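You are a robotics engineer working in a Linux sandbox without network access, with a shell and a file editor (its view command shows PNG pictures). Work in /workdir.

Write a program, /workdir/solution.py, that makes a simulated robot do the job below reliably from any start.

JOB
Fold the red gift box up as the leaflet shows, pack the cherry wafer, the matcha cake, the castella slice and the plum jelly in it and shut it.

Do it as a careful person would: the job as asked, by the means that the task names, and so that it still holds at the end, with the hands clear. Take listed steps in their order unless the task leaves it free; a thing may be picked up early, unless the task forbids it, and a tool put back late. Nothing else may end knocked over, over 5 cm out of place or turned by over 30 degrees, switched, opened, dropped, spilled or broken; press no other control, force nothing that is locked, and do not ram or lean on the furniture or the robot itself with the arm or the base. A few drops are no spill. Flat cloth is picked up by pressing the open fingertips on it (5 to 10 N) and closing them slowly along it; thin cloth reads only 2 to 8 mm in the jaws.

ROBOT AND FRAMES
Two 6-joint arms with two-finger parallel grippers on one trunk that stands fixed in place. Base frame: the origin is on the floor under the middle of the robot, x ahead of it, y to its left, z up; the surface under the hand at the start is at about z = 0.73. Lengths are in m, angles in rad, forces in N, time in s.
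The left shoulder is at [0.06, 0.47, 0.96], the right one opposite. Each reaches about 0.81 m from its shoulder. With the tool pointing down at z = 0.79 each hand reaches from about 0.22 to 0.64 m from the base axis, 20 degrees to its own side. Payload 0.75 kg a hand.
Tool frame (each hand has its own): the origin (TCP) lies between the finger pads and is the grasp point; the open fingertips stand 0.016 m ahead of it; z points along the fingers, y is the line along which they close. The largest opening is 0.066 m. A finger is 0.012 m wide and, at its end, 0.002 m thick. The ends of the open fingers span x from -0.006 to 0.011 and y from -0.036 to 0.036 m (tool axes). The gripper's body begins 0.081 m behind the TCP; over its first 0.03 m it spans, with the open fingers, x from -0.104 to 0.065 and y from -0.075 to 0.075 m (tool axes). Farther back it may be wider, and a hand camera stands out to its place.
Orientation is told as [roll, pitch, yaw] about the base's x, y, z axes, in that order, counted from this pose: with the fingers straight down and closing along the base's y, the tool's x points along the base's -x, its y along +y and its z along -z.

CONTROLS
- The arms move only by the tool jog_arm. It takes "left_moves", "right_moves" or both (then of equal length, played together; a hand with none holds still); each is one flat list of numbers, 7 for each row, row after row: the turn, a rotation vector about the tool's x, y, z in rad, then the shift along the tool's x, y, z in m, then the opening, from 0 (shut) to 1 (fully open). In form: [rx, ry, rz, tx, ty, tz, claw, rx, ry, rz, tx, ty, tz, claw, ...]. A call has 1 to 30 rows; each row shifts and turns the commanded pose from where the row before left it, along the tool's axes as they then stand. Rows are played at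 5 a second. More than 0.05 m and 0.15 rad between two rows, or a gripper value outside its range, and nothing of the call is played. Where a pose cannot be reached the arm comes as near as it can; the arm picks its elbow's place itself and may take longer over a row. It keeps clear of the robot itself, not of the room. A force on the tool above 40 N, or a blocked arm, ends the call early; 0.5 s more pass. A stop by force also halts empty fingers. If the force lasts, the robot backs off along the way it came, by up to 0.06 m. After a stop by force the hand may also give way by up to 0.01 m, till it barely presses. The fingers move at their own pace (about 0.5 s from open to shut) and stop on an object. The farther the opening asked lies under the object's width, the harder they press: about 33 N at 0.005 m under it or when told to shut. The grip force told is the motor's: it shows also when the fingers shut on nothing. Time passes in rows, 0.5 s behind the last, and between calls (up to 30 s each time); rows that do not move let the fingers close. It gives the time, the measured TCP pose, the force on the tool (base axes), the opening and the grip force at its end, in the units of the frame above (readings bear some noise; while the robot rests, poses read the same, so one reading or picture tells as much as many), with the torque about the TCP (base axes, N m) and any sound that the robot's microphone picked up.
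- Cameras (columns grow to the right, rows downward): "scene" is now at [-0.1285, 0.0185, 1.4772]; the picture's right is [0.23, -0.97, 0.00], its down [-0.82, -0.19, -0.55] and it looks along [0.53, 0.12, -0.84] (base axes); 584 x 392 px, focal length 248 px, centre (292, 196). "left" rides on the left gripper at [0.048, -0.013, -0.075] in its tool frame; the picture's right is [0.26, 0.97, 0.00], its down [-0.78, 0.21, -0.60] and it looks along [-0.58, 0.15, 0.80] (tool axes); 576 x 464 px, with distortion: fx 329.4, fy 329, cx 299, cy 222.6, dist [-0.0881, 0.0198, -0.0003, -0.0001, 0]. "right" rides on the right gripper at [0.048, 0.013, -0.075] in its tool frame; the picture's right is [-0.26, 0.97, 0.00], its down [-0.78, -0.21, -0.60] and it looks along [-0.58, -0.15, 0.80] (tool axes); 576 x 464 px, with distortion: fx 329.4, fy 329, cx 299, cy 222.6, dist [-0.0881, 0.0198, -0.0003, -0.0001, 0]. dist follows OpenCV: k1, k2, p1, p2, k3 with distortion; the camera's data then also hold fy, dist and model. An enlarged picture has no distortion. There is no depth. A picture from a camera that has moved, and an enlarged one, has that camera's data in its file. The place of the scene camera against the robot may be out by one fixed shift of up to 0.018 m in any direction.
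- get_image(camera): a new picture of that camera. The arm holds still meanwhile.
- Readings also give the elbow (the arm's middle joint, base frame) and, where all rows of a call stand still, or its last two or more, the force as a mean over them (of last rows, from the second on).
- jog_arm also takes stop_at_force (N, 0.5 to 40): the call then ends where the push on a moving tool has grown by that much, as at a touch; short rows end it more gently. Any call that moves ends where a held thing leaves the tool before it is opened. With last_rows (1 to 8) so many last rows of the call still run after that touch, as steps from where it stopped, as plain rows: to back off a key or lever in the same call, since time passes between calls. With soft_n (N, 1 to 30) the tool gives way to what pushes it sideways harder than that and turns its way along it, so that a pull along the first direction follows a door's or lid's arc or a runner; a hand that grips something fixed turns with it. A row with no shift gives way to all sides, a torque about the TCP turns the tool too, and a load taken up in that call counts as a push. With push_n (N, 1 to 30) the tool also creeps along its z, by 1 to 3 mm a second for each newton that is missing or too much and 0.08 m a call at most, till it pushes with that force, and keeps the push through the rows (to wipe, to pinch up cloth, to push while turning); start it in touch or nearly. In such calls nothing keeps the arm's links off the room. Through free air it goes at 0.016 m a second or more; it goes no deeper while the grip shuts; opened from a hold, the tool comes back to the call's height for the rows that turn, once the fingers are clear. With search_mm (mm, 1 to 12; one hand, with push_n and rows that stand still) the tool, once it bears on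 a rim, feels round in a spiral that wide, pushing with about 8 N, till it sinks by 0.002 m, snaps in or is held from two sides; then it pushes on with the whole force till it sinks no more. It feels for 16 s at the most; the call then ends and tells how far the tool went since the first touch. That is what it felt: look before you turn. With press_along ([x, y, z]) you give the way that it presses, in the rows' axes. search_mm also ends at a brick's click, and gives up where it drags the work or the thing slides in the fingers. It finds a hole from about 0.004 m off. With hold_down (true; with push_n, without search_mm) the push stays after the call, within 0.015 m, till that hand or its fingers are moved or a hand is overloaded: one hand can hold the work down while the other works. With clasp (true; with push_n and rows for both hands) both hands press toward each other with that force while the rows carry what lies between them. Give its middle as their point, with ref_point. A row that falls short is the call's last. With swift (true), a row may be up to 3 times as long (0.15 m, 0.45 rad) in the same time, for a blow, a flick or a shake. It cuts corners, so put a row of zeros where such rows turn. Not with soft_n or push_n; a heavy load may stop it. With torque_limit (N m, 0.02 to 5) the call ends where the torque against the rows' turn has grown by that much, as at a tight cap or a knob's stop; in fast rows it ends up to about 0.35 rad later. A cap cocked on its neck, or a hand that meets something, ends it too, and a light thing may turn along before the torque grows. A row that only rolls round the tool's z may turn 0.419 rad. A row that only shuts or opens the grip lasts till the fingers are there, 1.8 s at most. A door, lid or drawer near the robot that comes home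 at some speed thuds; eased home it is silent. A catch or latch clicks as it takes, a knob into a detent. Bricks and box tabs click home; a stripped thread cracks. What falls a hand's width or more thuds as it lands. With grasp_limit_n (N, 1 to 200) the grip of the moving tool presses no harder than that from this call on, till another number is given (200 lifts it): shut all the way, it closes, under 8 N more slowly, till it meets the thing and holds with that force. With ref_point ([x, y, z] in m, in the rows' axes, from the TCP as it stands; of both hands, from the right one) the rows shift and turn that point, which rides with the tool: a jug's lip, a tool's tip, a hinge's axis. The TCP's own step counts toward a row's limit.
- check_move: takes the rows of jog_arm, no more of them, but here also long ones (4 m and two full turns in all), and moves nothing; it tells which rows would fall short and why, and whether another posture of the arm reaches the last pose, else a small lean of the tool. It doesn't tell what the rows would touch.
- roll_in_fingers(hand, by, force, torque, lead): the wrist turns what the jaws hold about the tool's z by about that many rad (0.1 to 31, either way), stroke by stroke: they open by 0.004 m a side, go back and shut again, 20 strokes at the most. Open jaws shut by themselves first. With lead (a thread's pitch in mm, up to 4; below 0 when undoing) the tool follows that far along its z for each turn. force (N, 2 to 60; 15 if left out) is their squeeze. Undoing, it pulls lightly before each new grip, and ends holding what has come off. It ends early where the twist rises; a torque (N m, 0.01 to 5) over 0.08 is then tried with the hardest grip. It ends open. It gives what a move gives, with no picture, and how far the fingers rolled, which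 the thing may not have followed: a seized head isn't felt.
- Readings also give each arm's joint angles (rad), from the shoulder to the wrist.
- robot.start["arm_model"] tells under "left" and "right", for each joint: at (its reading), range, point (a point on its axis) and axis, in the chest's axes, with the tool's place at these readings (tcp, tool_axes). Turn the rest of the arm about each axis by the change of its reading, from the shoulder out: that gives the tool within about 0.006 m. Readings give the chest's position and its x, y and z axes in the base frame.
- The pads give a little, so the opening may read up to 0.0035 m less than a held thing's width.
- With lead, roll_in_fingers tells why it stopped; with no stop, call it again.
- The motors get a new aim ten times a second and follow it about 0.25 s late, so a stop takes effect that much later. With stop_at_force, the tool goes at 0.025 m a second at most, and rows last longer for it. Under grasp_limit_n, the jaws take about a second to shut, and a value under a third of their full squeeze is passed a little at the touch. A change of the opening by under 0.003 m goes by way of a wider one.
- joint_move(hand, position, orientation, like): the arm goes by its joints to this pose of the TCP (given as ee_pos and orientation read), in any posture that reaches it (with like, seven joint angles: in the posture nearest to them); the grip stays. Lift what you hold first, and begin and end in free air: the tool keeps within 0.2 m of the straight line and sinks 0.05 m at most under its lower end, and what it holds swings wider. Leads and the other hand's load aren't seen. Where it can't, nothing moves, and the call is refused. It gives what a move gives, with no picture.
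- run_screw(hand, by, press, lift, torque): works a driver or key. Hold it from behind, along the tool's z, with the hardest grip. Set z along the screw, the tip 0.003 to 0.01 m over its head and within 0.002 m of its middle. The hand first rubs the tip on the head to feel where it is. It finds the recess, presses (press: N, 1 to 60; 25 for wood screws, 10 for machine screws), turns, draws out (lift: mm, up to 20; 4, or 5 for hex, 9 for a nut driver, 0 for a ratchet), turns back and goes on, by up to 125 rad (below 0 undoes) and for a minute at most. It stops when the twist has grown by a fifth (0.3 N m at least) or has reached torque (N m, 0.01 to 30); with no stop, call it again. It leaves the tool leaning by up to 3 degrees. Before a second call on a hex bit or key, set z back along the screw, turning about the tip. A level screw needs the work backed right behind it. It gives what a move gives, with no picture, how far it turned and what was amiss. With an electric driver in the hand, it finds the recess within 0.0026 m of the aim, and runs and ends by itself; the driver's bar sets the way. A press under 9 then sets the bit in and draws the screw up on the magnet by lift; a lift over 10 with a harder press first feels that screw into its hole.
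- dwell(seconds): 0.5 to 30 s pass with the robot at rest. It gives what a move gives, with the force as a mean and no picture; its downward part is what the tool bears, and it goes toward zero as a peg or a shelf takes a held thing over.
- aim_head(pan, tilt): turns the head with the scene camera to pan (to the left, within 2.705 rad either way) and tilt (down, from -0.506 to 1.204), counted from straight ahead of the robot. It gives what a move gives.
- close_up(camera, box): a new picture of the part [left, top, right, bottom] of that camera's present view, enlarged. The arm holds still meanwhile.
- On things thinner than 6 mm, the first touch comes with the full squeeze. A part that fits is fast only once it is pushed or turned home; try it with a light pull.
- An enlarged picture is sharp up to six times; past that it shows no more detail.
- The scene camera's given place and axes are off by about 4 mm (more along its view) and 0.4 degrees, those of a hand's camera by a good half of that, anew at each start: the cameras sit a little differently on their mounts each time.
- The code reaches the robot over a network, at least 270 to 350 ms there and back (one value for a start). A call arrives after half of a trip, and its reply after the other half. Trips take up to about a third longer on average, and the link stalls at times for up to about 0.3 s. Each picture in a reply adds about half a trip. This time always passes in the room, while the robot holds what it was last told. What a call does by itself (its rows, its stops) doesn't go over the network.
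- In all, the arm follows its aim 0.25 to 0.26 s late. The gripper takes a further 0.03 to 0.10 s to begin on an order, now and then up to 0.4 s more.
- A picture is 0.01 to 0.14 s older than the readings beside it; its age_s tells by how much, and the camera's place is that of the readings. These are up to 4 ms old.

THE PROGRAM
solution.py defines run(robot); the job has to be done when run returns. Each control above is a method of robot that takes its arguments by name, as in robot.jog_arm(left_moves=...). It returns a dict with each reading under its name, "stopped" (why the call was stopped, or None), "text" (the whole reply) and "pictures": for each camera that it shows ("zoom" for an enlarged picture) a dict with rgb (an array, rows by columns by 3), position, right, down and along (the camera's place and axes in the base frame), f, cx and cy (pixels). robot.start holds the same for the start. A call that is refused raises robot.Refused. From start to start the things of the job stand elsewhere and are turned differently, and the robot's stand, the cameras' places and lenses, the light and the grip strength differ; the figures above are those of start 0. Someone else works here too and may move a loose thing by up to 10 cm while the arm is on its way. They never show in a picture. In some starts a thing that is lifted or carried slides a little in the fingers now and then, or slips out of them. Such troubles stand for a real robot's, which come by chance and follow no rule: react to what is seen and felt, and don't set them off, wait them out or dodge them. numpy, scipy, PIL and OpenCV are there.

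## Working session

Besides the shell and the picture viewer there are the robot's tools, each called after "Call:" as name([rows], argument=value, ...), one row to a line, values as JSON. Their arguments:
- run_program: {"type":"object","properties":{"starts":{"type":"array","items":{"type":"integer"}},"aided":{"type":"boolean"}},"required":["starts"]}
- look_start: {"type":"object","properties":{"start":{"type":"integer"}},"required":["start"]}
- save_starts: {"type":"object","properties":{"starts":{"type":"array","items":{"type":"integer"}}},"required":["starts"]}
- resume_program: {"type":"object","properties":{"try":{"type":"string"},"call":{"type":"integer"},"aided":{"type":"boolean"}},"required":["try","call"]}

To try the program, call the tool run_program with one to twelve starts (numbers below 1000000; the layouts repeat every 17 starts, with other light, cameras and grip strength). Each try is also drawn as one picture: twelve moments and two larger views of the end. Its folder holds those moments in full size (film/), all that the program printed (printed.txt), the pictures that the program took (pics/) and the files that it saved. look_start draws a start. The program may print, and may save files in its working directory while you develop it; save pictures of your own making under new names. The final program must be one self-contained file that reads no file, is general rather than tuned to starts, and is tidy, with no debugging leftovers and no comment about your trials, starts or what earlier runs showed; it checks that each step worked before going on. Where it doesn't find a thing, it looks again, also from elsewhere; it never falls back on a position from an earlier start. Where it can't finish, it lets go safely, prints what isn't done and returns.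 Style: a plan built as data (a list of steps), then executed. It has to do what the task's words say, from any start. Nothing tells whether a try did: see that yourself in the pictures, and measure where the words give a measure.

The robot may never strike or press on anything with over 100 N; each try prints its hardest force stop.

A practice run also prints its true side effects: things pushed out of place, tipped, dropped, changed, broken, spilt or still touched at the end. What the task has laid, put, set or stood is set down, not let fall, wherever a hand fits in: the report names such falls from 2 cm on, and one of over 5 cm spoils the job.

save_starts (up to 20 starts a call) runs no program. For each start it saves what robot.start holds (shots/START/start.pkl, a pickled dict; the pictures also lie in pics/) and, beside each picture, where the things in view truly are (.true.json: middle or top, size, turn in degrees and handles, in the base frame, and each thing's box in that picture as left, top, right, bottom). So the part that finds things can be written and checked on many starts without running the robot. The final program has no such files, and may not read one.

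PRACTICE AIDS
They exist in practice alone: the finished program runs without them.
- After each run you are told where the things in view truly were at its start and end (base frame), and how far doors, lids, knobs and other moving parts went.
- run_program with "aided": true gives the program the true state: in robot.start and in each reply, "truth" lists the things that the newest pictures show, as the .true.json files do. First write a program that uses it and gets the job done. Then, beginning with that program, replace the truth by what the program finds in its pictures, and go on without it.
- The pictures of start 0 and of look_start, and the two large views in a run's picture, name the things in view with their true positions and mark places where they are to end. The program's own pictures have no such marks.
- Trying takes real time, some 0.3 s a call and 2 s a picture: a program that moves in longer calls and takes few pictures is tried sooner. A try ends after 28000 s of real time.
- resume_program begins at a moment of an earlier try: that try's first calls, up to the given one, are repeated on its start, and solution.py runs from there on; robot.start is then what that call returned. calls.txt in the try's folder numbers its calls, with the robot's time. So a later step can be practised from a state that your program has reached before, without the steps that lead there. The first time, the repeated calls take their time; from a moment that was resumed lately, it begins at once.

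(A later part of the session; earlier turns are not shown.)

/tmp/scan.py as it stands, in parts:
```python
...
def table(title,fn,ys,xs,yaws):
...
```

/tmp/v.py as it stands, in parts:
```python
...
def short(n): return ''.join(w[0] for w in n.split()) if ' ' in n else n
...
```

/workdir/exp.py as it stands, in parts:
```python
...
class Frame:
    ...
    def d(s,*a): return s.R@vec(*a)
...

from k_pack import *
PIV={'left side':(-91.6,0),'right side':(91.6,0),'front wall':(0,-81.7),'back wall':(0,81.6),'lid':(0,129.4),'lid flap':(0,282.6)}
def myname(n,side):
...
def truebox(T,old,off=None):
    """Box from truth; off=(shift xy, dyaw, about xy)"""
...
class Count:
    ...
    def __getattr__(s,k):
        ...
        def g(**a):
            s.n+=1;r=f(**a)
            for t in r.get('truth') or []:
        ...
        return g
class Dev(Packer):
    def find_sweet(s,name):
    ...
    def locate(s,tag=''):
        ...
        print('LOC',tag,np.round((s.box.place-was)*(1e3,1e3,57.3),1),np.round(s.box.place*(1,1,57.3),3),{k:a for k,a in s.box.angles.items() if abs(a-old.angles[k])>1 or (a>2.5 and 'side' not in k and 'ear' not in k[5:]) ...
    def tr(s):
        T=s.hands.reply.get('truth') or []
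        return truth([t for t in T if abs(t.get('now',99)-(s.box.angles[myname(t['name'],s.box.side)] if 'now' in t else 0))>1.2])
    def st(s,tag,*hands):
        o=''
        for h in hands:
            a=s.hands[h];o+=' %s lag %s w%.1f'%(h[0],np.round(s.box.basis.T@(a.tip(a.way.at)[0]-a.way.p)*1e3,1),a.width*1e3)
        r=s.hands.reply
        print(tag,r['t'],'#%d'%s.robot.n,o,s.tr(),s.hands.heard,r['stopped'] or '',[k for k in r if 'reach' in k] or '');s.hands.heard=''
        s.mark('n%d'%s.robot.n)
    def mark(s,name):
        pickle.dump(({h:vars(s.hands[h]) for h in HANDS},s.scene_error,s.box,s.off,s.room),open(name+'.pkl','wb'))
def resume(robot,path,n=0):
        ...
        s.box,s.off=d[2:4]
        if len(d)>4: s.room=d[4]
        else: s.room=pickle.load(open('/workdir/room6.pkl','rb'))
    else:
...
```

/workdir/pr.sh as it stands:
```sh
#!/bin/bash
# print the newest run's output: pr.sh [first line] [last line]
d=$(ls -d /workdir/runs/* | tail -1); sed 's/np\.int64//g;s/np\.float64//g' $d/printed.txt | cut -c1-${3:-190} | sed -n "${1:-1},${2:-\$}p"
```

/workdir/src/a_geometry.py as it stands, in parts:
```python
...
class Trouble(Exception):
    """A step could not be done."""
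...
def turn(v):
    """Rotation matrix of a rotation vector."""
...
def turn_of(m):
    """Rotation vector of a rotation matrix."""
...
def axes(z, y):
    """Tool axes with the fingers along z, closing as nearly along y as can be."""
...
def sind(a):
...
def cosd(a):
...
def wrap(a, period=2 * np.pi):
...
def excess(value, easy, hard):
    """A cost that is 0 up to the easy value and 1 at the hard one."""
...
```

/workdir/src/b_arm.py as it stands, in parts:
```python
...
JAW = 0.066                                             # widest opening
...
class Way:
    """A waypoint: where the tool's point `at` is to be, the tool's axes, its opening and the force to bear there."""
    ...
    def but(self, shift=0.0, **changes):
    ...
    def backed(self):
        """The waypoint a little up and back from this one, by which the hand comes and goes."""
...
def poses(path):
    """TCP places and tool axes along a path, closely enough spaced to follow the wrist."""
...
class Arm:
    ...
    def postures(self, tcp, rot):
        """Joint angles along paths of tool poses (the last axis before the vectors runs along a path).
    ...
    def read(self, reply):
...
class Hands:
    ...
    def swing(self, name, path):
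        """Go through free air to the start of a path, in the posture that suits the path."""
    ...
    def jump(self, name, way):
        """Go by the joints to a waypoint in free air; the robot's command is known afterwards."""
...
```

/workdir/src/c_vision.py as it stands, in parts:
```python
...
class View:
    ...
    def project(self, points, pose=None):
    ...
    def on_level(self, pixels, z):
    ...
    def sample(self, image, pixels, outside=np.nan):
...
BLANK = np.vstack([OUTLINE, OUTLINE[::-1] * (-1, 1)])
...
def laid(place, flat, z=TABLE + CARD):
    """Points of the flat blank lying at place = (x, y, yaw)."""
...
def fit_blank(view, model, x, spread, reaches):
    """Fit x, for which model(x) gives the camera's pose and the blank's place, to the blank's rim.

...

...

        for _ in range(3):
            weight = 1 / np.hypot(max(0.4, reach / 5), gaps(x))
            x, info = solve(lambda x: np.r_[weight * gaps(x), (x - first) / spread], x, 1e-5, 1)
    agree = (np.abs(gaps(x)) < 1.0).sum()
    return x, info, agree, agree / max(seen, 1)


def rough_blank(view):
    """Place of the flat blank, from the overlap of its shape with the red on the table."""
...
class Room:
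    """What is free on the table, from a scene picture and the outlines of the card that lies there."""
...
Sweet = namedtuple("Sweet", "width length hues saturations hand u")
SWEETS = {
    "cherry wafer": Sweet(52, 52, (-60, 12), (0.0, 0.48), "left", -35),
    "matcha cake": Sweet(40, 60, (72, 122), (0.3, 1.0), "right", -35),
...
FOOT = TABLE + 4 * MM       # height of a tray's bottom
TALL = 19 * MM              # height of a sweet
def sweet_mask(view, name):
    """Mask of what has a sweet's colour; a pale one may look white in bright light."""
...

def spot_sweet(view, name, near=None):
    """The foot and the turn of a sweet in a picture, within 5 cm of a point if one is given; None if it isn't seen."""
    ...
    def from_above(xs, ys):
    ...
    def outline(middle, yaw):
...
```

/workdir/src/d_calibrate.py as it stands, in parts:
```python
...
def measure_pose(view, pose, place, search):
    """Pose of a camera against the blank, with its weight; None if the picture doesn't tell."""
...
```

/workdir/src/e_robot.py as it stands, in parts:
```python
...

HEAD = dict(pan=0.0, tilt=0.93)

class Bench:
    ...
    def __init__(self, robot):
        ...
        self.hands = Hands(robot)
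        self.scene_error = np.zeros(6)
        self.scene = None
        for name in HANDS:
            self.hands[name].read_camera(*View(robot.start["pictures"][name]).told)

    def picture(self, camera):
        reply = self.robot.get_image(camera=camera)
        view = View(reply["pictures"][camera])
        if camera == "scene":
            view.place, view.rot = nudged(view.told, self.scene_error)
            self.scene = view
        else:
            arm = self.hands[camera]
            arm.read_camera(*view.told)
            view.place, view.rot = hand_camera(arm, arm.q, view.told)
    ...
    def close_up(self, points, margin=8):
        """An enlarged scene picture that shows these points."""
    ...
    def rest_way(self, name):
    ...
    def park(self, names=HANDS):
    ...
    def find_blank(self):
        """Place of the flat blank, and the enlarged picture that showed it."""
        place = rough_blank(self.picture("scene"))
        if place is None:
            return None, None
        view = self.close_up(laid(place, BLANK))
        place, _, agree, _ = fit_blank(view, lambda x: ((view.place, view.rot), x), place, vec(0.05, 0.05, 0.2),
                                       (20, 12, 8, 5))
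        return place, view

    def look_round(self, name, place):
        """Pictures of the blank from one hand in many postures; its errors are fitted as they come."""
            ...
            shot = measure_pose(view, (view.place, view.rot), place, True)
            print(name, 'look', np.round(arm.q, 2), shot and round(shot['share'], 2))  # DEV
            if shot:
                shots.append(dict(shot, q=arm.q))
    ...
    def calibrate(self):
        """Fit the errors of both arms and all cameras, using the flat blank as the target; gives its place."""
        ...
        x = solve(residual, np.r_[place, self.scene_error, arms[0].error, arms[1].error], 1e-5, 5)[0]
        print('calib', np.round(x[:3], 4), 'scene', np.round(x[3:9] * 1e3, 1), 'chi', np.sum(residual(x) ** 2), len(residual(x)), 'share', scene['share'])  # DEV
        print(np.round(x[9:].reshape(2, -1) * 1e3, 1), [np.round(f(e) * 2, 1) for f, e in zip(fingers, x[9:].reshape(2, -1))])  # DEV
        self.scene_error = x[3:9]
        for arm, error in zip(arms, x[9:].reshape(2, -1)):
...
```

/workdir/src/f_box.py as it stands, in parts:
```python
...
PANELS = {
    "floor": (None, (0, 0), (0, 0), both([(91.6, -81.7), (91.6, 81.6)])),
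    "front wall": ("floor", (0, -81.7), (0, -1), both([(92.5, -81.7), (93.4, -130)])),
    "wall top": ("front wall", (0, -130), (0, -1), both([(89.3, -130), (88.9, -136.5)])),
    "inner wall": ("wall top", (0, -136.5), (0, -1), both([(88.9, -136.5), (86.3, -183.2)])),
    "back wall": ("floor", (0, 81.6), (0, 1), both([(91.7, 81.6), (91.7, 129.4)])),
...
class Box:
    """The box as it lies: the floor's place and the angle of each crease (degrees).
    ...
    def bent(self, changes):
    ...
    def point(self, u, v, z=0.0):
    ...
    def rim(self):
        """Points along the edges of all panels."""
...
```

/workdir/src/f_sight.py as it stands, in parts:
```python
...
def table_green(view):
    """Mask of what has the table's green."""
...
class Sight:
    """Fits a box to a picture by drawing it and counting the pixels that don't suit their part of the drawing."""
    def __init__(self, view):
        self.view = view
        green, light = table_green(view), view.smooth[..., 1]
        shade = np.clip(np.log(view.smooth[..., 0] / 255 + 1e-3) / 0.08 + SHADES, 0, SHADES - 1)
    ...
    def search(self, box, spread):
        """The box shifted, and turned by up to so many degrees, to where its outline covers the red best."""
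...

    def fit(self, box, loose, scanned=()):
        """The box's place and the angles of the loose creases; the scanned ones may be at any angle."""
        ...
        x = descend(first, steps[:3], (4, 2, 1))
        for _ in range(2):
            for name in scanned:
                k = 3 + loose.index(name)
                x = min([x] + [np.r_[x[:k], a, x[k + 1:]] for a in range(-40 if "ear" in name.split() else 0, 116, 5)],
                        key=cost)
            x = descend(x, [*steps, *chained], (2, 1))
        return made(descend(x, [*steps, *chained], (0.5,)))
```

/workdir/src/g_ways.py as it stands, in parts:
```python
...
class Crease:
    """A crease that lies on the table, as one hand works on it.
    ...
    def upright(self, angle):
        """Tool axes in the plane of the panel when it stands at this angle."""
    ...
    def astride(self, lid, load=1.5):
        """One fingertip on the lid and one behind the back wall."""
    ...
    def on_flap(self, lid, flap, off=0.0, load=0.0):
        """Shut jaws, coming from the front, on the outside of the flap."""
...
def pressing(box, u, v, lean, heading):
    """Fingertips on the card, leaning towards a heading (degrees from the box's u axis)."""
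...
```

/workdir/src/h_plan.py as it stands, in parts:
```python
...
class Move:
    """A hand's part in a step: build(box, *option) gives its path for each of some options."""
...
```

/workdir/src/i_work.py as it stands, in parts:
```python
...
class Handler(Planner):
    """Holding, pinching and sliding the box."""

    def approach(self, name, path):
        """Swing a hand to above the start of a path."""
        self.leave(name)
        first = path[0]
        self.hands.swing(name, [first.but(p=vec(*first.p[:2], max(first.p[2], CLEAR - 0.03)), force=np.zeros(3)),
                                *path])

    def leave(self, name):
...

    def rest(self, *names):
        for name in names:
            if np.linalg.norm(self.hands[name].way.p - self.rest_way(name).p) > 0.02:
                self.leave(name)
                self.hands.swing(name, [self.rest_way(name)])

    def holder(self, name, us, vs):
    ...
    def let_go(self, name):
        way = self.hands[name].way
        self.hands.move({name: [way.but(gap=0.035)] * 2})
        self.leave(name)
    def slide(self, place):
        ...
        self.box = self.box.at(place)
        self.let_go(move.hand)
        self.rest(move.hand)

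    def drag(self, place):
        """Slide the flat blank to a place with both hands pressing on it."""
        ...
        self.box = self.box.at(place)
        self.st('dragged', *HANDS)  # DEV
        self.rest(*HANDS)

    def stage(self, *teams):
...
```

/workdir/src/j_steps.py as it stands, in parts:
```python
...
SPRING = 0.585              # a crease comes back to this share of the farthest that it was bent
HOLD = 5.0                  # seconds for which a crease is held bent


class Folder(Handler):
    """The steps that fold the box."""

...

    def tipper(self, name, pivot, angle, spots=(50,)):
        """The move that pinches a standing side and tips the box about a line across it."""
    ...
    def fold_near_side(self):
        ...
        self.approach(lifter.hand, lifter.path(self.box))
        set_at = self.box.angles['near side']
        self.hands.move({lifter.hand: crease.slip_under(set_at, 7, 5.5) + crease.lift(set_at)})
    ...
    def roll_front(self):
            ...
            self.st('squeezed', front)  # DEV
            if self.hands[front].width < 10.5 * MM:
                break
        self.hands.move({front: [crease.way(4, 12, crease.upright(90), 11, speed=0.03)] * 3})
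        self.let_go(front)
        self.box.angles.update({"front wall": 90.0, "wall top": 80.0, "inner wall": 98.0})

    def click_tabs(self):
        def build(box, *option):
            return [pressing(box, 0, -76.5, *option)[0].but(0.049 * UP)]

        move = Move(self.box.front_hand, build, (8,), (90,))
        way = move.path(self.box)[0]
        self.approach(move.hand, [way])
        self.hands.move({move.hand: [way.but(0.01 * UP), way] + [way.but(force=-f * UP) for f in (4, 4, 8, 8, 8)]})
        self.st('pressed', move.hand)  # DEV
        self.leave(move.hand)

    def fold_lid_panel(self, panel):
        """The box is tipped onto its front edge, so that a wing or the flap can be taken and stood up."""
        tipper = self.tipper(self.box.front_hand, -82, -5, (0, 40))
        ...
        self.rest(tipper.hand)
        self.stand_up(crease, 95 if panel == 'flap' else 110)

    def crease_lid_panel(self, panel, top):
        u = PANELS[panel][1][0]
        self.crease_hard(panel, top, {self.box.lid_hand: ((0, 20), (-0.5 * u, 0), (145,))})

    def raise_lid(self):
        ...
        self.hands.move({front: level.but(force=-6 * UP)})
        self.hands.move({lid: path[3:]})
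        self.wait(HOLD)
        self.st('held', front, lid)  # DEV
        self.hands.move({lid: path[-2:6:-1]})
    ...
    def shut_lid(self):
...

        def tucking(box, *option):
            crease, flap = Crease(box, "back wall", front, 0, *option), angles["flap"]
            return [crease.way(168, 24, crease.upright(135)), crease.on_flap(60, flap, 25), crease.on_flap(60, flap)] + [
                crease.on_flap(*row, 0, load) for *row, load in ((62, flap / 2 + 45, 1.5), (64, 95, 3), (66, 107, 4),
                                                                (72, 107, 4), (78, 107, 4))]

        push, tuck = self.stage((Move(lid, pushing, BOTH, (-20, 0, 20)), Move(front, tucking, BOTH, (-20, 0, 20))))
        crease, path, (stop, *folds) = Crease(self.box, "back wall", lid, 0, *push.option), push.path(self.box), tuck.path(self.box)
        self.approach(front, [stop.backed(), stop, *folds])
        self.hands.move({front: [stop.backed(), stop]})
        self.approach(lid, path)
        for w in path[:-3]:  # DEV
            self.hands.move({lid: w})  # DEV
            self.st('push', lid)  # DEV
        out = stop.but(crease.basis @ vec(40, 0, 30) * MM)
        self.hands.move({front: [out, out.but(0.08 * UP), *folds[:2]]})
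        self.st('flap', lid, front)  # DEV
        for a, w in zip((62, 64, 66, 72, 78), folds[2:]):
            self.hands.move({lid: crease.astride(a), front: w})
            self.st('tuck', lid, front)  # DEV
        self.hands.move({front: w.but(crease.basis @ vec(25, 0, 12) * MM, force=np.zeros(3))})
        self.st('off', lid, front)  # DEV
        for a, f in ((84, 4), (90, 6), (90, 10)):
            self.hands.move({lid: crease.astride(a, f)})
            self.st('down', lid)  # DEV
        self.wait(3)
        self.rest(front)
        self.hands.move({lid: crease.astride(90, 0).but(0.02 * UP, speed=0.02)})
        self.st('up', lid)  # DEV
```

View /workdir/pics/s.png

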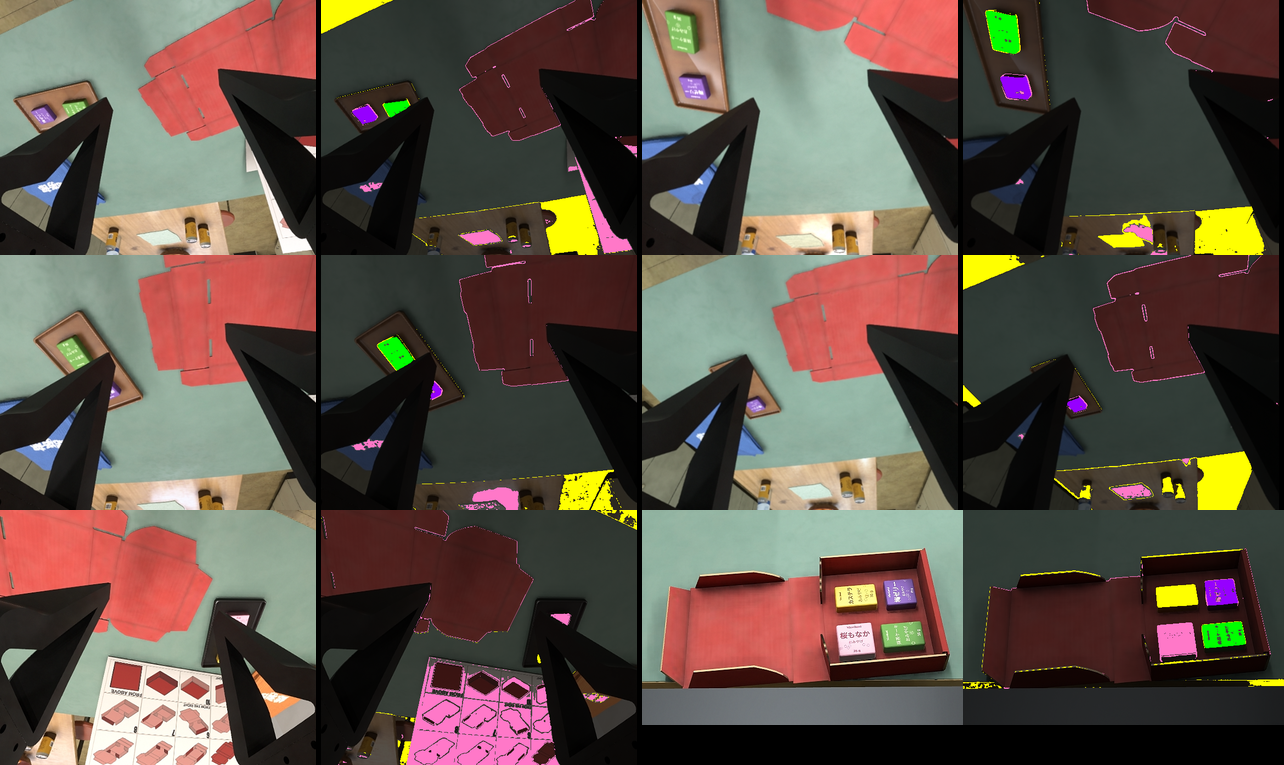

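```bash
cd /workdir; python3 - <<'E'
import re
p='src/c_vision.py';s=open(p).read()
s=s[:s.index('def spot_sweet(')]
s+='''def from_above(view, name, xs, ys):
    """A sweet's mask on a grid at the height of its top."""
    x, y = np.meshgrid(xs, ys)
    pixels = view.project(np.stack([x, y, np.full(x.shape, FOOT + TALL)], -1))
    return view.sample(sweet_mask(view, name).astype(np.float32), pixels, 0.0)


def sweet_guesses(view, name):
    """Points on the table where a picture shows a blob of a sweet's colour and size."""
    xs, ys = np.arange(0.18, 0.74, 4 * MM), np.arange(-0.74, 0.74, 4 * MM)
    seen = from_above(view, name, xs, ys)
    blob = cv2.blur(seen, (9, 9)) - 1.5 * cv2.blur(seen, (29, 29))
    peaks = np.argwhere((blob >= cv2.dilate(blob, np.ones((15, 15)))) & (blob > 0.2))
    return [vec(xs[column], ys[row], FOOT) for row, column in sorted(peaks, key=lambda at: -blob[tuple(at)])[:3]]


def spot_sweet(view, name, near):
    """How well a picture shows a sweet within 45 mm of a point (1 at best), and the sweet's foot and turn."""
    offsets, top = np.arange(-100, 101) * MM, vec(near[0], near[1], FOOT + TALL)
    seen = cv2.morphologyEx(from_above(view, name, top[0] + offsets, top[1] + offsets), cv2.MORPH_CLOSE,
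                            np.ones((7, 7)))

    def match(yaw):
        corners = laid((0, 0, yaw), vec((1, 1), (1, -1), (-1, -1), (-1, 1)) * SWEETS[name][:2] * MM / 2, 0.0)
        corners = np.vstack([corners, view.on_level(view.project(top + corners - TALL * UP), top[2]) - top])
        hull = cv2.convexHull(np.round((corners[:, :2] / MM + 55) * 16).astype(np.int32))
        shape = cv2.fillConvexPoly(np.zeros((111, 111), np.float32), hull, 1.0, 8, 4)
        shape = (2 * shape - cv2.dilate(shape, np.ones((17, 17)))) / shape.sum()
        _, score, _, at = cv2.minMaxLoc(cv2.matchTemplate(seen, shape, cv2.TM_CCORR))
        return Find(score, top + (vec(*at, 0) - (45, 45, 0)) * MM - TALL * UP, yaw)

    rough = best_find(map(match, np.radians(np.arange(0, 180, 6))))
    return best_find(map(match, rough.yaw + np.radians(np.arange(-4, 5))))


def best_find(finds):
    return max(finds, key=lambda find: find.score, default=Find(0.0, None, None))
'''
s=s.replace('''SWEETS = {
    "cherry wafer": Sweet''','''Find = namedtuple("Find", "score foot yaw")
SWEETS = {
    "cherry wafer": Sweet''')
open(p,'w').write(s)

p='src/f_sight.py';s=open(p).read()
s=s.replace("green, light = table_green(view), view.smooth[..., 1]",'green, light = table_green(view) & ~sweet_mask(view, "matcha cake"), view.smooth[..., 1]')
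s=s.replace('''    def fit(self, box, loose, scanned=()):''','''    def scan(self, box, names):
        """The box where it lies, with some creases at the angles that suit the picture best."""
        return min((box.bent(dict(zip(names, angles))) for angles in product(range(0, 91, 15), repeat=len(names))),
                   key=self.cost)

    def fit(self, box, loose, scanned=()):''')
s=s.replace("range(-40 if \"ear\" in name.split() else 0, 116, 5)","range(-40 if \"ear\" in name.split() else 0, 121, 5)")
open(p,'w').write(s)

p='src/e_robot.py';s=open(p).read()
s=s.replace('''        place = rough_blank(self.picture("scene"))
        if place is None:
            return None, None
        view = self.close_up(laid(place, BLANK))
        place, _, agree, _ = fit_blank(view, lambda x: ((view.place, view.rot), x), place, vec(0.05, 0.05, 0.2),
                                       (20, 12, 8, 5))
        return place, view
''','''        for pan, tilt in GAZES:
            self.robot.aim_head(pan=pan, tilt=tilt)
            place = rough_blank(self.picture("scene"))
            if place is None:
                continue
            view = self.close_up(laid(place, BLANK))
            place = fit_blank(view, lambda x: ((view.place, view.rot), x), place, vec(0.05, 0.05, 0.2),
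                              (20, 12, 8, 5))[0]
            shot = measure_pose(view, (view.place, view.rot), place, False)
            if shot:
                return shot
        raise Trouble("the flat box is not to be seen")
''').replace('''"""Place of the flat blank, and the enlarged picture that showed it."""''','''"""The flat blank's place, with the enlarged picture that showed it and the camera's pose against it."""''')
s=s.replace("HEAD = dict(pan=0.0, tilt=0.93)","GAZES = ((0.0, 0.93), (0.0, 0.8), (0.3, 0.93), (-0.3, 0.93))       # pan and tilt of the head")
s=s.replace('''        for name in HANDS:
            self.hands.jump(name, self.rest_way(name))
        self.robot.aim_head(**HEAD)
        place, view = self.find_blank()
        scene = measure_pose(view, (view.place, view.rot), place, False)
        shots = {}
        for name in HANDS:
            shots[name] = self.look_round(name, place)
            self.park([name])
''','''        self.scene_error = np.zeros(6)
        for name in HANDS:
            self.hands[name].error = np.zeros(17)
            self.hands.jump(name, self.rest_way(name))
        scene, shots = self.find_blank(), {}
        place, view = scene["place"], scene["view"]
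        for name in HANDS:
            shots[name] = self.look_round(name, place)
            self.park([name])
        if np.abs((self.find_blank()["place"] - place) * (1, 1, 0.2)).max() > 1.5 * MM:
            raise Trouble("the box was moved while the hands looked at it")
        if min(map(len, shots.values())) < 4:
            raise Trouble("a hand's camera saw too little of the box")
''')
s=s.replace("            print(name, 'look', np.round(arm.q, 2), shot and round(shot['share'], 2))  # DEV\n","")
s=s.replace("        print(np.round(x[9:].reshape(2, -1) * 1e3, 1), [np.round(f(e) * 2, 1) for f, e in zip(fingers, x[9:].reshape(2, -1))])  # DEV\n","")
s=s.replace("'share', scene['share'])  # DEV","'shots', [len(a) for a in shots.values()])  # DEV")
open(p,'w').write(s)

p='src/i_work.py';s=open(p).read()
s=s.replace('''    def approach(self, name, path):
        """Swing a hand to above the start of a path."""
        self.leave(name)
        first = path[0]
        self.hands.swing(name, [first.but(p=vec(*first.p[:2], max(first.p[2], CLEAR - 0.03)), force=np.zeros(3)),
                                *path])
''','''    def locate(self, scanned=()):
        """Find the box and what stands round it anew; the scanned creases may be at any angle."""
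        self.rest(*HANDS)
        box, fits = self.box, []
        loose = [name for name, angle in box.angles.items()
                 if name in scanned or abs(angle) > 2.5 and name not in self.locked]
        for _ in range(3):
            scene = self.picture("scene")
            if fits:
                box, scanned = Sight(scene).search(self.box, 40), loose
            chain = [name for name in ("back wall", "lid") if name in scanned]
            reach = [box.bent(dict(zip(chain, angles))).rim() for angles in product((0, 90), repeat=len(chain))]
            sight = Sight(self.close_up(np.vstack([box.rim(), *reach]), 14))
            guesses = [sight.search(box, 12)] + ([sight.scan(box, chain)] if chain else [])
            box = min((sight.fit(guess, loose, scanned) for guess in guesses), key=sight.cost)
            fits.append((sight.misfit(box), box))
            self.saw(sight, box, loose, scanned)  # DEV
            if fits[-1][0] < 0.015:
                break
        misfit, box = min(fits, key=lambda fit: fit[0])
        if misfit > 0.08:
            raise Trouble("the box is not to be seen")
        self.box, self.room = box, Room(scene, [box.outline(name) for name in PANELS])
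        self.misfit = misfit

    def approach(self, name, path):
        """Swing a hand to above the start of a path; the first hand to come checks that the box is still there."""
        first, check = path[0], all(map(self.rests, HANDS))
        self.leave(name)
        self.hands.swing(name, [first.but(p=vec(*first.p[:2], max(first.p[2], CLEAR - 0.03)), force=np.zeros(3)),
                                *path])
        if check and Sight(self.close_up(self.box.rim())).misfit(self.box) > self.misfit + 0.03:
            raise Trouble("the box has been moved")
''')
s=s.replace('''    def rest(self, *names):
        for name in names:
            if np.linalg.norm(self.hands[name].way.p - self.rest_way(name).p) > 0.02:
                self.leave(name)
                self.hands.swing(name, [self.rest_way(name)])
''','''    def rests(self, name):
        return np.linalg.norm(self.hands[name].way.p - self.rest_way(name).p) < 0.04

    def rest(self, *names):
        for name in names:
            if not self.rests(name):
                self.leave(name)
                self.hands.swing(name, [self.rest_way(name)])

    def retreat(self):
        """Let go and take both hands out of the work, whatever has happened."""
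        for action, name in product((self.let_go, self.rest), HANDS):
            try:
                if self.hands[name].adrift:
                    self.hands.jump(name, self.hands[name].way.but(0.05 * UP))
                if not self.rests(name):
                    action(name)
            except (Trouble, self.robot.Refused):
                if action == self.rest:
                    self.hands.jump(name, self.rest_way(name))
''')
s=s.replace('''        way = move.path(self.box)[0]
        if np.linalg.norm(way.p - self.hands[move.hand].way.p) < 0.01:
            return
''','''        way = move.path(self.box)[0]
''')
s=s.replace("self.hands.move({name: [way.but(gap=0.035)] * 2})","self.hands.move({name: [way.but(gap=max(way.gap, 0.035))] * 2})")
s=s.replace('''        for _ in range(2):
            place = self.best_place(teams)
            if place is None:
                break
            self.rest(*HANDS)
''','''        for _ in range(3):
            place = self.best_place(teams)
            if place is None:
                break
''')
s=s.replace('''        self.let_go(move.hand)
        self.rest(move.hand)

    def drag''','''        self.let_go(move.hand)

    def drag''').replace("        self.st('dragged', *HANDS)  # DEV\n        self.rest(*HANDS)\n","")
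s=s.replace('''    """Holding, pinching and sliding the box."""
''','''    """Finding, holding, pinching and sliding the box."""

    box = room = None
    misfit = 0.0            # how well the box's drawing suited the last picture of it
    locked = ()             # creases that the front wall holds fast
''')
open(p,'w').write(s)

p='src/j_steps.py';s=open(p).read()
s=re.sub(r'self\.box\.angles\[([^\]]+)\] = (.*)',r'self.expect({\1: \2})',s)
s=re.sub(r'self\.box\.angles\.update\((.*)\)',r'self.expect(\1)',s)
s=s.replace('''    def tipper(self''','''    def expect(self, angles):
        self.box = self.box.bent(angles)

    def tipper(self''')
s=s.replace("set_at = self.box.angles['near side']",'set_at = self.box.angles["near side"]').replace("95 if panel == 'flap' else 110",'95 if panel == "flap" else 110')
s=s.replace('''            if self.hands[front].width < 10.5 * MM:
                break
        self.hands.move({front: [crease.way(4, 12, crease.upright(90), 11, speed=0.03)] * 3})
        self.let_go(front)
        self.expect({"front wall": 90.0, "wall top": 80.0, "inner wall": 98.0})
''','''            if self.hands[front].width < 10.5 * MM:
                break
        width = self.hands[front].width
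        self.hands.move({front: [crease.way(4, 12, crease.upright(90), width / MM + 3, speed=0.03)] * 3})
        self.let_go(front)
        self.expect(ROLLED)
        if not 5.5 * MM < width < 10.5 * MM:
            raise Trouble("the inner wall did not close on the front wall")
        self.locked = tuple(ROLLED)
''')
s=s.replace('''HOLD = 5.0                  # seconds for which a crease is held bent
''','''HOLD = 5.0                  # seconds for which a crease is held bent
ROLLED = {"front wall": 90.0, "wall top": 86.0, "inner wall": 94.0, "near front ear": 90.0, "far front ear": 90.0}
# Tucking the flap in: the lid's angle, the flap's, and the push on the flap (N).
TUCK = ((68, 65, 1.5), (68, 78, 2.5), (68, 92, 3.0), (68, 104, 3.5), (74, 104, 3.5), (80, 104, 3.5))
''')
a=s.index('    def click_tabs');b=s.index('    def fold_lid_panel')
s=s[:a]+'''    def click_tabs(self):
        """The fingertips press the rolled wall down, so that its tabs go home."""
        def build(box, *option):
            return [pressing(box, 0, -77, *option)[0].but(0.049 * UP, gap=0.04)]

        move, = self.stage((Move(self.box.front_hand, build, (0, 8), (90,)),))
        way = move.path(self.box)[0]
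        self.approach(move.hand, [way])
        self.hands.move({move.hand: [way.but(0.01 * UP, speed=0.1), way, way.but(force=-12 * UP)]})
        self.wait(3.0)
        self.st('pressed', move.hand)  # DEV

'''+s[b:]
s=s.replace('''    def crease_lid_panel(self, panel, top):
        u = PANELS[panel][1][0]
        self.crease_hard(panel, top,''','''    def crease_wing(self, panel):
        u = PANELS[panel][1][0]
        self.crease_hard(panel, 165,''')
s=s.replace('''        self.hands.move({lid: path[3:]})
        self.wait(HOLD)
''','''        self.hands.move({lid: path[3:]})
        self.wait(2.0)
''')
s=s[:s.index('        def tucking(box')]+'''        def tucking(box, *option):
            crease, flap = Crease(box, "back wall", front, 0, *option), angles["flap"]
            return [crease.way(168, 24, crease.upright(135)), crease.on_flap(50, flap, 12).but(speed=0.15),
                    crease.on_flap(56, flap), crease.on_flap(62, flap), crease.on_flap(68, flap, 0, 0.5)] + [
                        crease.on_flap(a, max(b, flap), 0, load) for a, b, load in TUCK]

        push, tuck = self.stage((Move(lid, pushing, BOTH, (-20, 0, 20)), Move(front, tucking, BOTH, (-20, 0, 20))))
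        crease = Crease(self.box, "back wall", lid, 0, *push.option)
        path, (stop, *folds) = push.path(self.box), tuck.path(self.box)
        self.approach(front, [stop.backed(), stop, *folds])
        self.hands.move({front: [stop.backed(), stop]})
        self.approach(lid, path)
        self.hands.move({lid: path[:-3]})
        self.expect({"back wall": 55.0, "lid": 35.0})
        self.st('astride', lid)  # DEV
        out = stop.but(crease.basis @ vec(40, 0, 30) * MM)
        self.hands.move({front: [out, out.but(0.1 * UP, speed=0.15), *folds[:4]]})
        self.st('flap', lid, front)  # DEV
        for (angle, _, _), way in zip(TUCK, folds[4:]):
            self.hands.move({lid: crease.astride(angle - 4), front: way})
            self.st('tuck', lid, front)  # DEV
        self.hands.move({lid: crease.astride(80, 3)})
        self.hands.move({front: folds[-1].but(crease.basis @ vec(25, 0, 12) * MM, force=np.zeros(3))})
        self.st('off', lid, front)  # DEV
        for angle, load in ((85, 4), (90, 6), (90, 10)):
            self.hands.move({lid: crease.astride(angle, load)})
        self.rest(front)
        self.st('down', lid)  # DEV
        self.hands.move({lid: crease.astride(90, 0).but(0.02 * UP, speed=0.02)})
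        self.expect({"back wall": 90.0, "lid": 90.0, "flap": 88.0})
'''
open(p,'w').write(s)
E
cat > src/k_pack.py <<'E'
from j_steps import *  # DEV
# ----------------------------------------------------------------- packing

GRIP = 12                   # N with which a sweet is held
PAD = 6 * MM                # the fingers end this high over the foot of a sweet that they hold
CARRY = 0.065               # height of a carried sweet's foot over the table
SURE = 0.6                  # score from which a sweet counts as seen
PUTS = ((0, 180), (0, -20, 20))     # the hand's turn and its lean (degrees) as it puts a sweet down


def sweet_way(foot, yaw, lean):
    """The open jaws across the width of a sweet that stands at this point."""
    across = vec(np.cos(yaw), np.sin(yaw), 0)
    along = np.cross(UP, across)
    rot = axes(along * sind(lean) - UP * cosd(lean), across)
    return Way(foot + PAD * UP + 6 * MM * sind(lean) * along, rot, JAW)


def slot(box, name):
    """Where a sweet's foot is to be in the box."""
    sweet = SWEETS[name]
    return box.point(sweet.u, 64 - sweet.length / 2 if sweet.hand == box.lid_hand else sweet.length / 2 - 59, 3)


def putting(box, name, spin, lean):
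    return sweet_way(slot(box, name), box.side * box.place[2] + np.radians(spin), lean)


class Packer(Folder):
    """The steps that put the sweets into the box."""

    def look_closely(self, name, point):
        return spot_sweet(self.close_up(point + vec((0.06, 0.06, 0.02), (-0.06, -0.06, 0))), name, point)

    def find_sweet(self, name):
        """The scene camera looks for a sweet; failing that, each hand's camera, from its rest and over the table."""
        find = best_find(self.look_closely(name, guess) for guess in sweet_guesses(self.picture("scene"), name))
        for hand, y in product(HANDS, (0.43, 0.15)):
            if find.score > SURE:
                return find
            self.hands.swing(hand, [self.rest_way(hand).but(p=vec(0.32, SIDE[hand] * y, 0.96))])
            view = self.picture(hand)
            find = best_find(spot_sweet(view, name, guess) for guess in sweet_guesses(view, name))
            self.rest(hand)
        if find.score > SURE:
            return find
        raise Trouble("the %s is not to be seen" % name)

    def packed(self, name):
        """Whether a sweet is seen at its place in the box."""
        find = self.look_closely(name, slot(self.box, name))
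        print('  packed?', name, round(find.score, 2), np.round(self.box.basis.T @ (find.foot - slot(self.box, name)) * 1e3))  # DEV
        return find.score > 0.45 and np.linalg.norm(find.foot - slot(self.box, name)) < 0.018

    def carriage(self, name, find, take, put, lean):
        """The path that takes a sweet from where it stands to its place in the box."""
        pick, place = sweet_way(find.foot, find.yaw + np.radians(take), lean), putting(self.box, name, put, lean)
        return [pick.but(CARRY * UP), pick, pick.but((TABLE + CARRY - FOOT) * UP), place.but((CARRY - CARD) * UP), place]

    def pack(self, name):
        sweet, find = SWEETS[name], self.find_sweet(name)
        hand, step = HANDS[int(find.foot[1] < 0)], 90 if sweet.width == sweet.length else 180
        arm, width = self.hands[hand], sweet.width * MM

        def cost(option):
            path = self.carriage(name, find, *option)
            spin = np.linalg.norm(turn_of(path[0].rot @ path[-1].rot.T))
            return arm.postures(*poses(path))[1].min() + abs(option[2]) / 60 + excess(spin, 0.5, 3.0)

        self.stage((Move(hand, lambda box, *option: [putting(box, name, *option)], *PUTS),))
        option = min(product(range(0, 360, step), *PUTS), key=cost)
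        path = self.carriage(name, find, *option)
        self.approach(hand, path)
        self.hands.move({hand: path[0]})
        near = spot_sweet(self.picture(hand), name, find.foot)
        print('  sweet', name, option, round(cost(option), 1), round(find.score, 2), round(near.score, 2), np.round((near.foot - find.foot) * 1e3), round(np.degrees(wrap(near.yaw - find.yaw, np.radians(step)))))  # DEV
        if near.score < SURE:
            raise Trouble("the %s is not where it was" % name)
        near = near._replace(yaw=find.yaw + wrap(near.yaw - find.yaw, np.radians(step)))
        over, pick, lifted, above, place = self.carriage(name, near, *option)
        self.hands.move({hand: [over, pick.but(0.02 * UP), pick.but(2 * MM * UP, speed=0.04)]})
        try:
            self.hands.move({hand: [arm.way.but(gap=0.0)] * 3}, grasp_limit_n=GRIP)
            self.st('grip', hand)  # DEV
            for leg in ([], [lifted.but(speed=0.08), above], [place.but(0.015 * UP, speed=0.1), place.but(speed=0.03)]):
                if leg:
                    self.hands.move({hand: [way.but(gap=0.0) for way in leg]}, carrying=True)
                    self.st('leg', hand)  # DEV
                if abs(arm.width - width) > 5 * MM:
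                    raise Trouble("the %s is not in the %s hand" % (name, hand))
        finally:
            self.set_down(hand, pick, place)

    def set_down(self, hand, *places):
        """Open the jaws; what they still hold high up is first taken to the nearest of some places."""
        arm = self.hands[hand]
        goal = min(places, key=lambda way: np.linalg.norm(way.p - arm.way.p))
        if arm.width > 0.015 and arm.way.p[2] > goal.p[2] + 0.015:
            self.hands.move({hand: [goal.but(p=vec(*goal.p[:2], arm.way.p[2]), gap=0.0), goal.but(gap=0.0, speed=0.05)]})
        free = arm.way.but(gap=min(max(arm.width, 0.02) + 0.01, JAW))
        self.hands.move({hand: [free] * 4 + [free.but(p=vec(*free.p[:2], CLEAR - 0.03), speed=0.1)]}, grasp_limit_n=200)
E
cat > src/l_run.py <<'E'
from k_pack import *  # DEV
# ---------------------------------------------------------------- the plan

# A step: its words, its action with its arguments, the creases that it moves, and the test that it has worked.
# A step without a test checks itself as it goes.
Step = namedtuple("Step", "words action arguments creases test")
TRIES = 4


def folding(words, action, crease, least, *arguments):
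    """A step that leaves a crease resting at some least angle."""
    return Step(words, action, arguments, (crease,), lambda job: job.box.angles[crease] >= least)


def packing(name):
    return Step("pack the " + name, Packer.pack, (name,), (), lambda job: job.packed(name))


def lid_test(wall, total):
    return lambda job: (job.box.angles["back wall"] >= wall
                        and job.box.angles["back wall"] + job.box.angles["lid"] >= total)


PLAN = [
    folding("loosen the near side", Packer.heave, "near side", 14),
    folding("stand the near side up", Packer.fold_near_side, "near side", 45),
    folding("stand the far side up", Packer.fold_far_side, "far side", 45),
    *(folding("crease the " + side, Packer.crease_side, side, 85, side) for side in ("near side", "far side")),
    *(folding("fold the %s in" % ear, Packer.fold_ear, ear, 72, ear)
      for ear in ("near front ear", "far front ear", "near back ear", "far back ear")),
    folding("stand the front wall up", Packer.raise_front, "front wall", 40),
    Step("roll the inner wall over", Packer.roll_front, (), (), None),
    Step("press its tabs home", Packer.click_tabs, (), (), None),
    *(step for wing in ("near wing", "far wing") for step in (
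        folding("stand the %s up" % wing, Packer.fold_lid_panel, wing, 45, wing),
        folding("crease the " + wing, Packer.crease_wing, wing, 92, wing))),
    folding("stand the flap up", Packer.fold_lid_panel, "flap", 40, "flap"),
    *map(packing, SWEETS),
    Step("raise the back wall", Packer.raise_lid, (), ("back wall", "lid"), lid_test(25, 35)),
    Step("shut the lid", Packer.shut_lid, (), ("back wall", "lid"), lid_test(80, 173)),
]


class Job(Packer):
    """Carries the plan out, looking after each step whether it has worked."""

    def begin(self):
        x, y, yaw = self.calibrate()
        side = 1 if np.cos(yaw) > 0 else -1
        self.box = Box(side, (x, side * y, side * wrap(yaw, np.pi)))

    def attempt(self, step):
        """Do a step once; gives what went wrong, if anything did."""
        trouble = None
        try:
            step.action(self, *step.arguments)
            self.rest(*HANDS)
        except (Trouble, self.robot.Refused) as error:
            trouble = str(error)
            self.retreat()
        if self.box:
            self.locate(step.creases)
        if step.test:
            return None if step.test(self) else trouble or "the pictures don't show it done"
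        return trouble

    def perform(self, step):
        for _ in range(TRIES):
            self.st('== ' + step.words)  # DEV
            trouble = self.attempt(step)
            if not trouble:
                return
            print("Could not yet %s: %s." % (step.words, trouble))
        raise Trouble(trouble)


def run(robot):
    job, plan = Job(robot), [Step("find the box", Job.begin, (), (), None)] + PLAN
    for k, step in enumerate(plan):
        try:
            job.perform(step)
        except (Trouble, robot.Refused) as trouble:
            job.retreat()
            print("Stopped: %s. Not done: %s." % (trouble, "; ".join(rest.words for rest in plan[k:])))
            return
    print("The box is folded, packed and shut.")
E
python3 - <<'E'
p='/workdir/exp.py';s=open(p).read()
s=s.replace("from k_pack import *","from l_run import *")
a=s.index("class Dev(Packer):");b=s.index("    def tr(s):")
s=s[:a]+'''def short(n): return ''.join(w[0] for w in n.split()) if ' ' in n else n
class Dev(Job):
    off=None
    def saw(s,sight,box,loose,scanned):
        T=s.robot.last.get('truth');mis=sight.misfit(box);true=None
        o='LOC %s mis %.3f'%(np.round(box.place*(1e3,1e3,57.3)),mis)
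        if T:
            if s.off is None:
                t=truebox(T,box);P=lambda b:vec(b.place[0],b.side*b.place[1],b.side*b.place[2]);s.off=np.r_[P(box)-P(t),P(t)[:2]]
            true=truebox(T,box.bent({myname(k,box.side):a for k,a in s.robot.seen.items()}),s.off);s.robot.seen={}
        if true:
            o+=' err %s '%np.round((box.place-true.place)*(1e3,1e3,57.3),1)
            o+=' '.join('%s%s %.0f%+.0f'%('*'*(n in scanned),short(n),true.angles[n],box.angles[n]-true.angles[n]) for n in PANELS if n in scanned or abs(box.angles[n]-true.angles[n])>5 or abs(s.box.angles[n]-true.angles[n])>5)
        else: o+=' '+' '.join('%s %.0f'%(short(n),box.angles[n]) for n in PANELS if n in scanned or abs(box.angles[n]-s.box.angles[n])>5)
        print(o)
        pickle.dump((s.robot.last['pictures']['zoom'],s.scene_error,s.box,true or box,scanned,loose),open('v%d.pkl'%s.robot.n,'wb'))
'''+s[b:]
s=s.replace("s.n+=1;r=f(**a)","s.n+=1;r=f(**a);s.last=r")
s=s.replace('''    def st(s,tag,*hands):
        o=\'\'''','''    def st(s,tag,*hands):
        if s.box is None: return
        o=\'\'''')
s=s.replace("s.scene_error,s.box,s.off,s.room),open(name","s.scene_error,s.box,s.off,s.room,s.locked,s.misfit),open(name")
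s=s.replace("        if len(d)>4: s.room=d[4]\n","        if len(d)>5: s.locked,s.misfit=d[5:7]\n        if len(d)>4: s.room=d[4]\n")
s=s.replace("r=s.hands.reply\n        print(tag,r['t'],","r=s.hands.reply\n        print(tag,round(r['t']),")
s+='''    
def go(s,first=0,last=99):
    plan=[Step("find the box",Job.begin,(),(),None)]+PLAN
    if isinstance(first,str): first=[k for k,p in enumerate(plan) if first in p.words][0]
    if isinstance(last,str): last=[k for k,p in enumerate(plan) if last in p.words][0]
    import time
    for step in plan[first:last+1]:
        try: s.perform(step)
        except (Trouble,s.robot.Refused) as e:
            print('GAVE UP',step.words,e);s.retreat();return
    s.st('END cpu %.0f'%time.process_time())
def fresh(robot): return Dev(Count(robot))
'''
open(p,'w').write(s)
E
cat > solution.py <<'E'
import sys;sys.path.insert(0,'/workdir')
from exp import *
def run(robot):
    go(fresh(robot),0,'far side up')
E
python3 -c "import exp; print(len(exp.PLAN))"
```

```text
23
```

Call:
run_program(starts=[1], aided=true)

```text
start 1: the program ran to its end; ended at 210 s after 88 calls; force stops 0; side effects: none; picture: runs/070_start1/film.png
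truly, at the start (base frame, m): red gift box middle [0.452, -0.024, 0.731], turned 13.0 degrees; cherry wafer middle [0.396, 0.444, 0.743], turned -32.0 degrees; red gift box inside top [0.452, -0.023, 0.733], turned 13.0 degrees; matcha cake middle [0.349, -0.32, 0.743], turned 177.0 degrees; castella slice middle [0.454, 0.525, 0.743], turned -37.0 degrees; plum jelly middle [0.351, -0.42, 0.743], turned -174.0 degrees; red gift box left front ear middle [0.363, -0.155, 0.731], turned to -0.0 degrees (shut 90.0, open 0.0); red gift box left side middle [0.34, -0.05, 0.731], turned to 0.0 degrees (shut 90.0, open 0.0); red gift box lid flap middle [0.386, 0.27, 0.731], turned to 0.0 degrees (shut 90.0, open 0.0); red gift box lid middle [0.407, 0.177, 0.731], turned to 0.0 degrees (shut 90.0, open 0.0); red gift box front wall middle [0.476, -0.128, 0.731], turned to -0.0 degrees (shut 90.0, open 0.0); red gift box left lid wing middle [0.303, 0.157, 0.731], turned to 0.0 degrees (shut 90.0, open 0.0); red gift box wall top middle [0.482, -0.154, 0.731], turned to -0.0 degrees (shut 90.0, open 0.0); red gift box right lid wing middle [0.509, 0.203, 0.731], turned to 0.0 degrees (shut 90.0, open 0.0); red gift box inner wall middle [0.488, -0.181, 0.731], turned to 0.0 degrees (shut 90.0, open 0.0); red gift box left back ear middle [0.317, 0.053, 0.731], turned to 0.0 degrees (shut 90.0, open 0.0)
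truly, at the end (base frame, m): red gift box middle [0.39, -0.027, 0.732], turned -24.0 degrees; cherry wafer middle [0.396, 0.444, 0.743], turned -32.0 degrees; red gift box inside top [0.391, -0.026, 0.733], turned -24.0 degrees; matcha cake middle [0.349, -0.32, 0.743], turned 177.0 degrees; castella slice middle [0.454, 0.525, 0.743], turned -37.0 degrees; plum jelly middle [0.351, -0.42, 0.743], turned -174.0 degrees; brown sweets tray middle [0.35, -0.37, 0.737], turned -179.0 degrees; black sweets tray middle [0.425, 0.485, 0.737], turned -35.0 degrees; red gift box left lid wing middle [0.38, 0.207, 0.732], turned to 0.2 degrees (shut 90.0, open 0.0); red gift box inner wall middle [0.324, -0.173, 0.731], turned to 0.0 degrees (shut 90.0, open 0.0); red gift box lid flap middle [0.515, 0.248, 0.732], turned to 0.4 degrees (shut 90.0, open 0.0); red gift box wall top middle [0.335, -0.149, 0.731], turned to -0.0 degrees (shut 90.0, open 0.0); red gift box right front ear middle [0.451, -0.173, 0.732], turned to 0.2 degrees (shut 90.0, open 0.0); red gift box lid middle [0.475, 0.16, 0.731], turned to 0.0 degrees (shut 90.0, open 0.0); red gift box left back ear middle [0.328, 0.116, 0.732], turned to 0.0 degrees (shut 90.0, open 0.0); red gift box front wall middle [0.347, -0.124, 0.732], turned to 0.0 degrees (shut 90.0, open 0.0)
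truly, parts that move: red gift box left front ear turns from 90 (shut) to 0 (open) degrees: -0 at the start, -0 to 0.1 on the way, 0.1 at the end; red gift box left side turns from 90 (shut) to 0 (open) degrees: 0 at the start, 0 to 0 on the way, 0 at the end; red gift box lid flap turns from 90 (shut) to 0 (open) degrees: 0 at the start, 0 to 0.4 on the way, 0.4 at the end; red gift box lid turns from 90 (shut) to 0 (open) degrees: 0 at the start, 0 to 0.1 on the way, 0 at the end; red gift box front wall turns from 90 (shut) to 0 (open) degrees: -0 at the start, -0 to 0.1 on the way, 0 at the end; red gift box left lid wing turns from 90 (shut) to 0 (open) degrees: 0 at the start, 0 to 0.2 on the way, 0.2 at the end; red gift box wall top turns from 90 (shut) to 0 (open) degrees: -0 at the start, -0 to 0.3 on the way, -0 at the end; red gift box right lid wing turns from 90 (shut) to 0 (open) degrees: 0 at the start, 0 to 0 on the way, 0 at the end
calib [ 0.4451 -0.0193  0.2264] scene [ -3.2  -2.3 -14.    0.4   2.4  -1. ] chi 43.91157221908467 190 shots [7, 7]
LOC [446. -19.  13.] mis 0.002 err [0. 0. 0.] 
== loosen the near side 72 #40  box [0.452, -0.024, 0.731] 13 tilt 0   
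  place 28.2 -> 0.7 [  0.38   -0.02  -25.002]
  drag 0.0 [(-50, -100, 8, 0), (-50, 150, 8, -30)]
LOC [405. -17. -15.] mis 0.002 err [0.2 0.5 0. ] 
  place 5.7 -> 0.5 [  0.38   -0.02  -25.002]
  drag 0.0 [(50, -150, 36, 0), (-50, 150, 8, -60)]
LOC [383. -23. -24.] mis 0.003 err [-0.3 -0.1  0.2] 
  staged 0.5 [(-50, 1), (-116, -35, 22, -90), (40, 1, -40)]
LOC [383. -23. -24.] mis 0.003 err [-0.3 -0.1  0.2] *ns 0+0
Could not yet loosen the near side: the box has been moved.
== loosen the near side 163 #70  box [0.39, -0.027, 0.732] -24 tilt 0   
  staged 0.5 [(-50, 1), (-116, -35, 22, -90), (40, 1, -40)]
LOC [383. -23. -24.] mis 0.003 err [-0.3 -0.1  0.2] *ns 0+0
Could not yet loosen the near side: the box has been moved.
== loosen the near side 179 #76  box [0.39, -0.027, 0.732] -24 tilt 0   
  staged 0.5 [(-50, 1), (-116, -35, 22, -90), (40, 1, -40)]
LOC [383. -23. -24.] mis 0.003 err [-0.3 -0.1  0.2] *ns 0+0
Could not yet loosen the near side: the box has been moved.
== loosen the near side 194 #82  box [0.39, -0.027, 0.732] -24 tilt 0   
  staged 0.5 [(-50, 1), (-116, -35, 22, -90), (40, 1, -40)]
LOC [383. -23. -24.] mis 0.003 err [-0.3 -0.1  0.2] *ns 0+0
Could not yet loosen the near side: the box has been moved.
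GAVE UP loosen the near side the box has been moved
```

```bash
cd /workdir; ./pr.sh
```

```text
calib [ 0.4451 -0.0193  0.2264] scene [ -3.2  -2.3 -14.    0.4   2.4  -1. ] chi 43.91157221908467 190 shots [7, 7]
LOC [446. -19.  13.] mis 0.002 err [0. 0. 0.] 
== loosen the near side 72 #40  box [0.452, -0.024, 0.731] 13 tilt 0   
  place 28.2 -> 0.7 [  0.38   -0.02  -25.002]
  drag 0.0 [(-50, -100, 8, 0), (-50, 150, 8, -30)]
LOC [405. -17. -15.] mis 0.002 err [0.2 0.5 0. ] 
  place 5.7 -> 0.5 [  0.38   -0.02  -25.002]
  drag 0.0 [(50, -150, 36, 0), (-50, 150, 8, -60)]
LOC [383. -23. -24.] mis 0.003 err [-0.3 -0.1  0.2] 
  staged 0.5 [(-50, 1), (-116, -35, 22, -90), (40, 1, -40)]
LOC [383. -23. -24.] mis 0.003 err [-0.3 -0.1  0.2] *ns 0+0
Could not yet loosen the near side: the box has been moved.
== loosen the near side 163 #70  box [0.39, -0.027, 0.732] -24 tilt 0   
  staged 0.5 [(-50, 1), (-116, -35, 22, -90), (40, 1, -40)]
LOC [383. -23. -24.] mis 0.003 err [-0.3 -0.1  0.2] *ns 0+0
Could not yet loosen the near side: the box has been moved.
== loosen the near side 179 #76  box [0.39, -0.027, 0.732] -24 tilt 0   
  staged 0.5 [(-50, 1), (-116, -35, 22, -90), (40, 1, -40)]
LOC [383. -23. -24.] mis 0.003 err [-0.3 -0.1  0.2] *ns 0+0
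Could not yet loosen the near side: the box has been moved.
== loosen the near side 194 #82  box [0.39, -0.027, 0.732] -24 tilt 0   
  staged 0.5 [(-50, 1), (-116, -35, 22, -90), (40, 1, -40)]
LOC [383. -23. -24.] mis 0.003 err [-0.3 -0.1  0.2] *ns 0+0
Could not yet loosen the near side: the box has been moved.
GAVE UP loosen the near side the box has been moved
```

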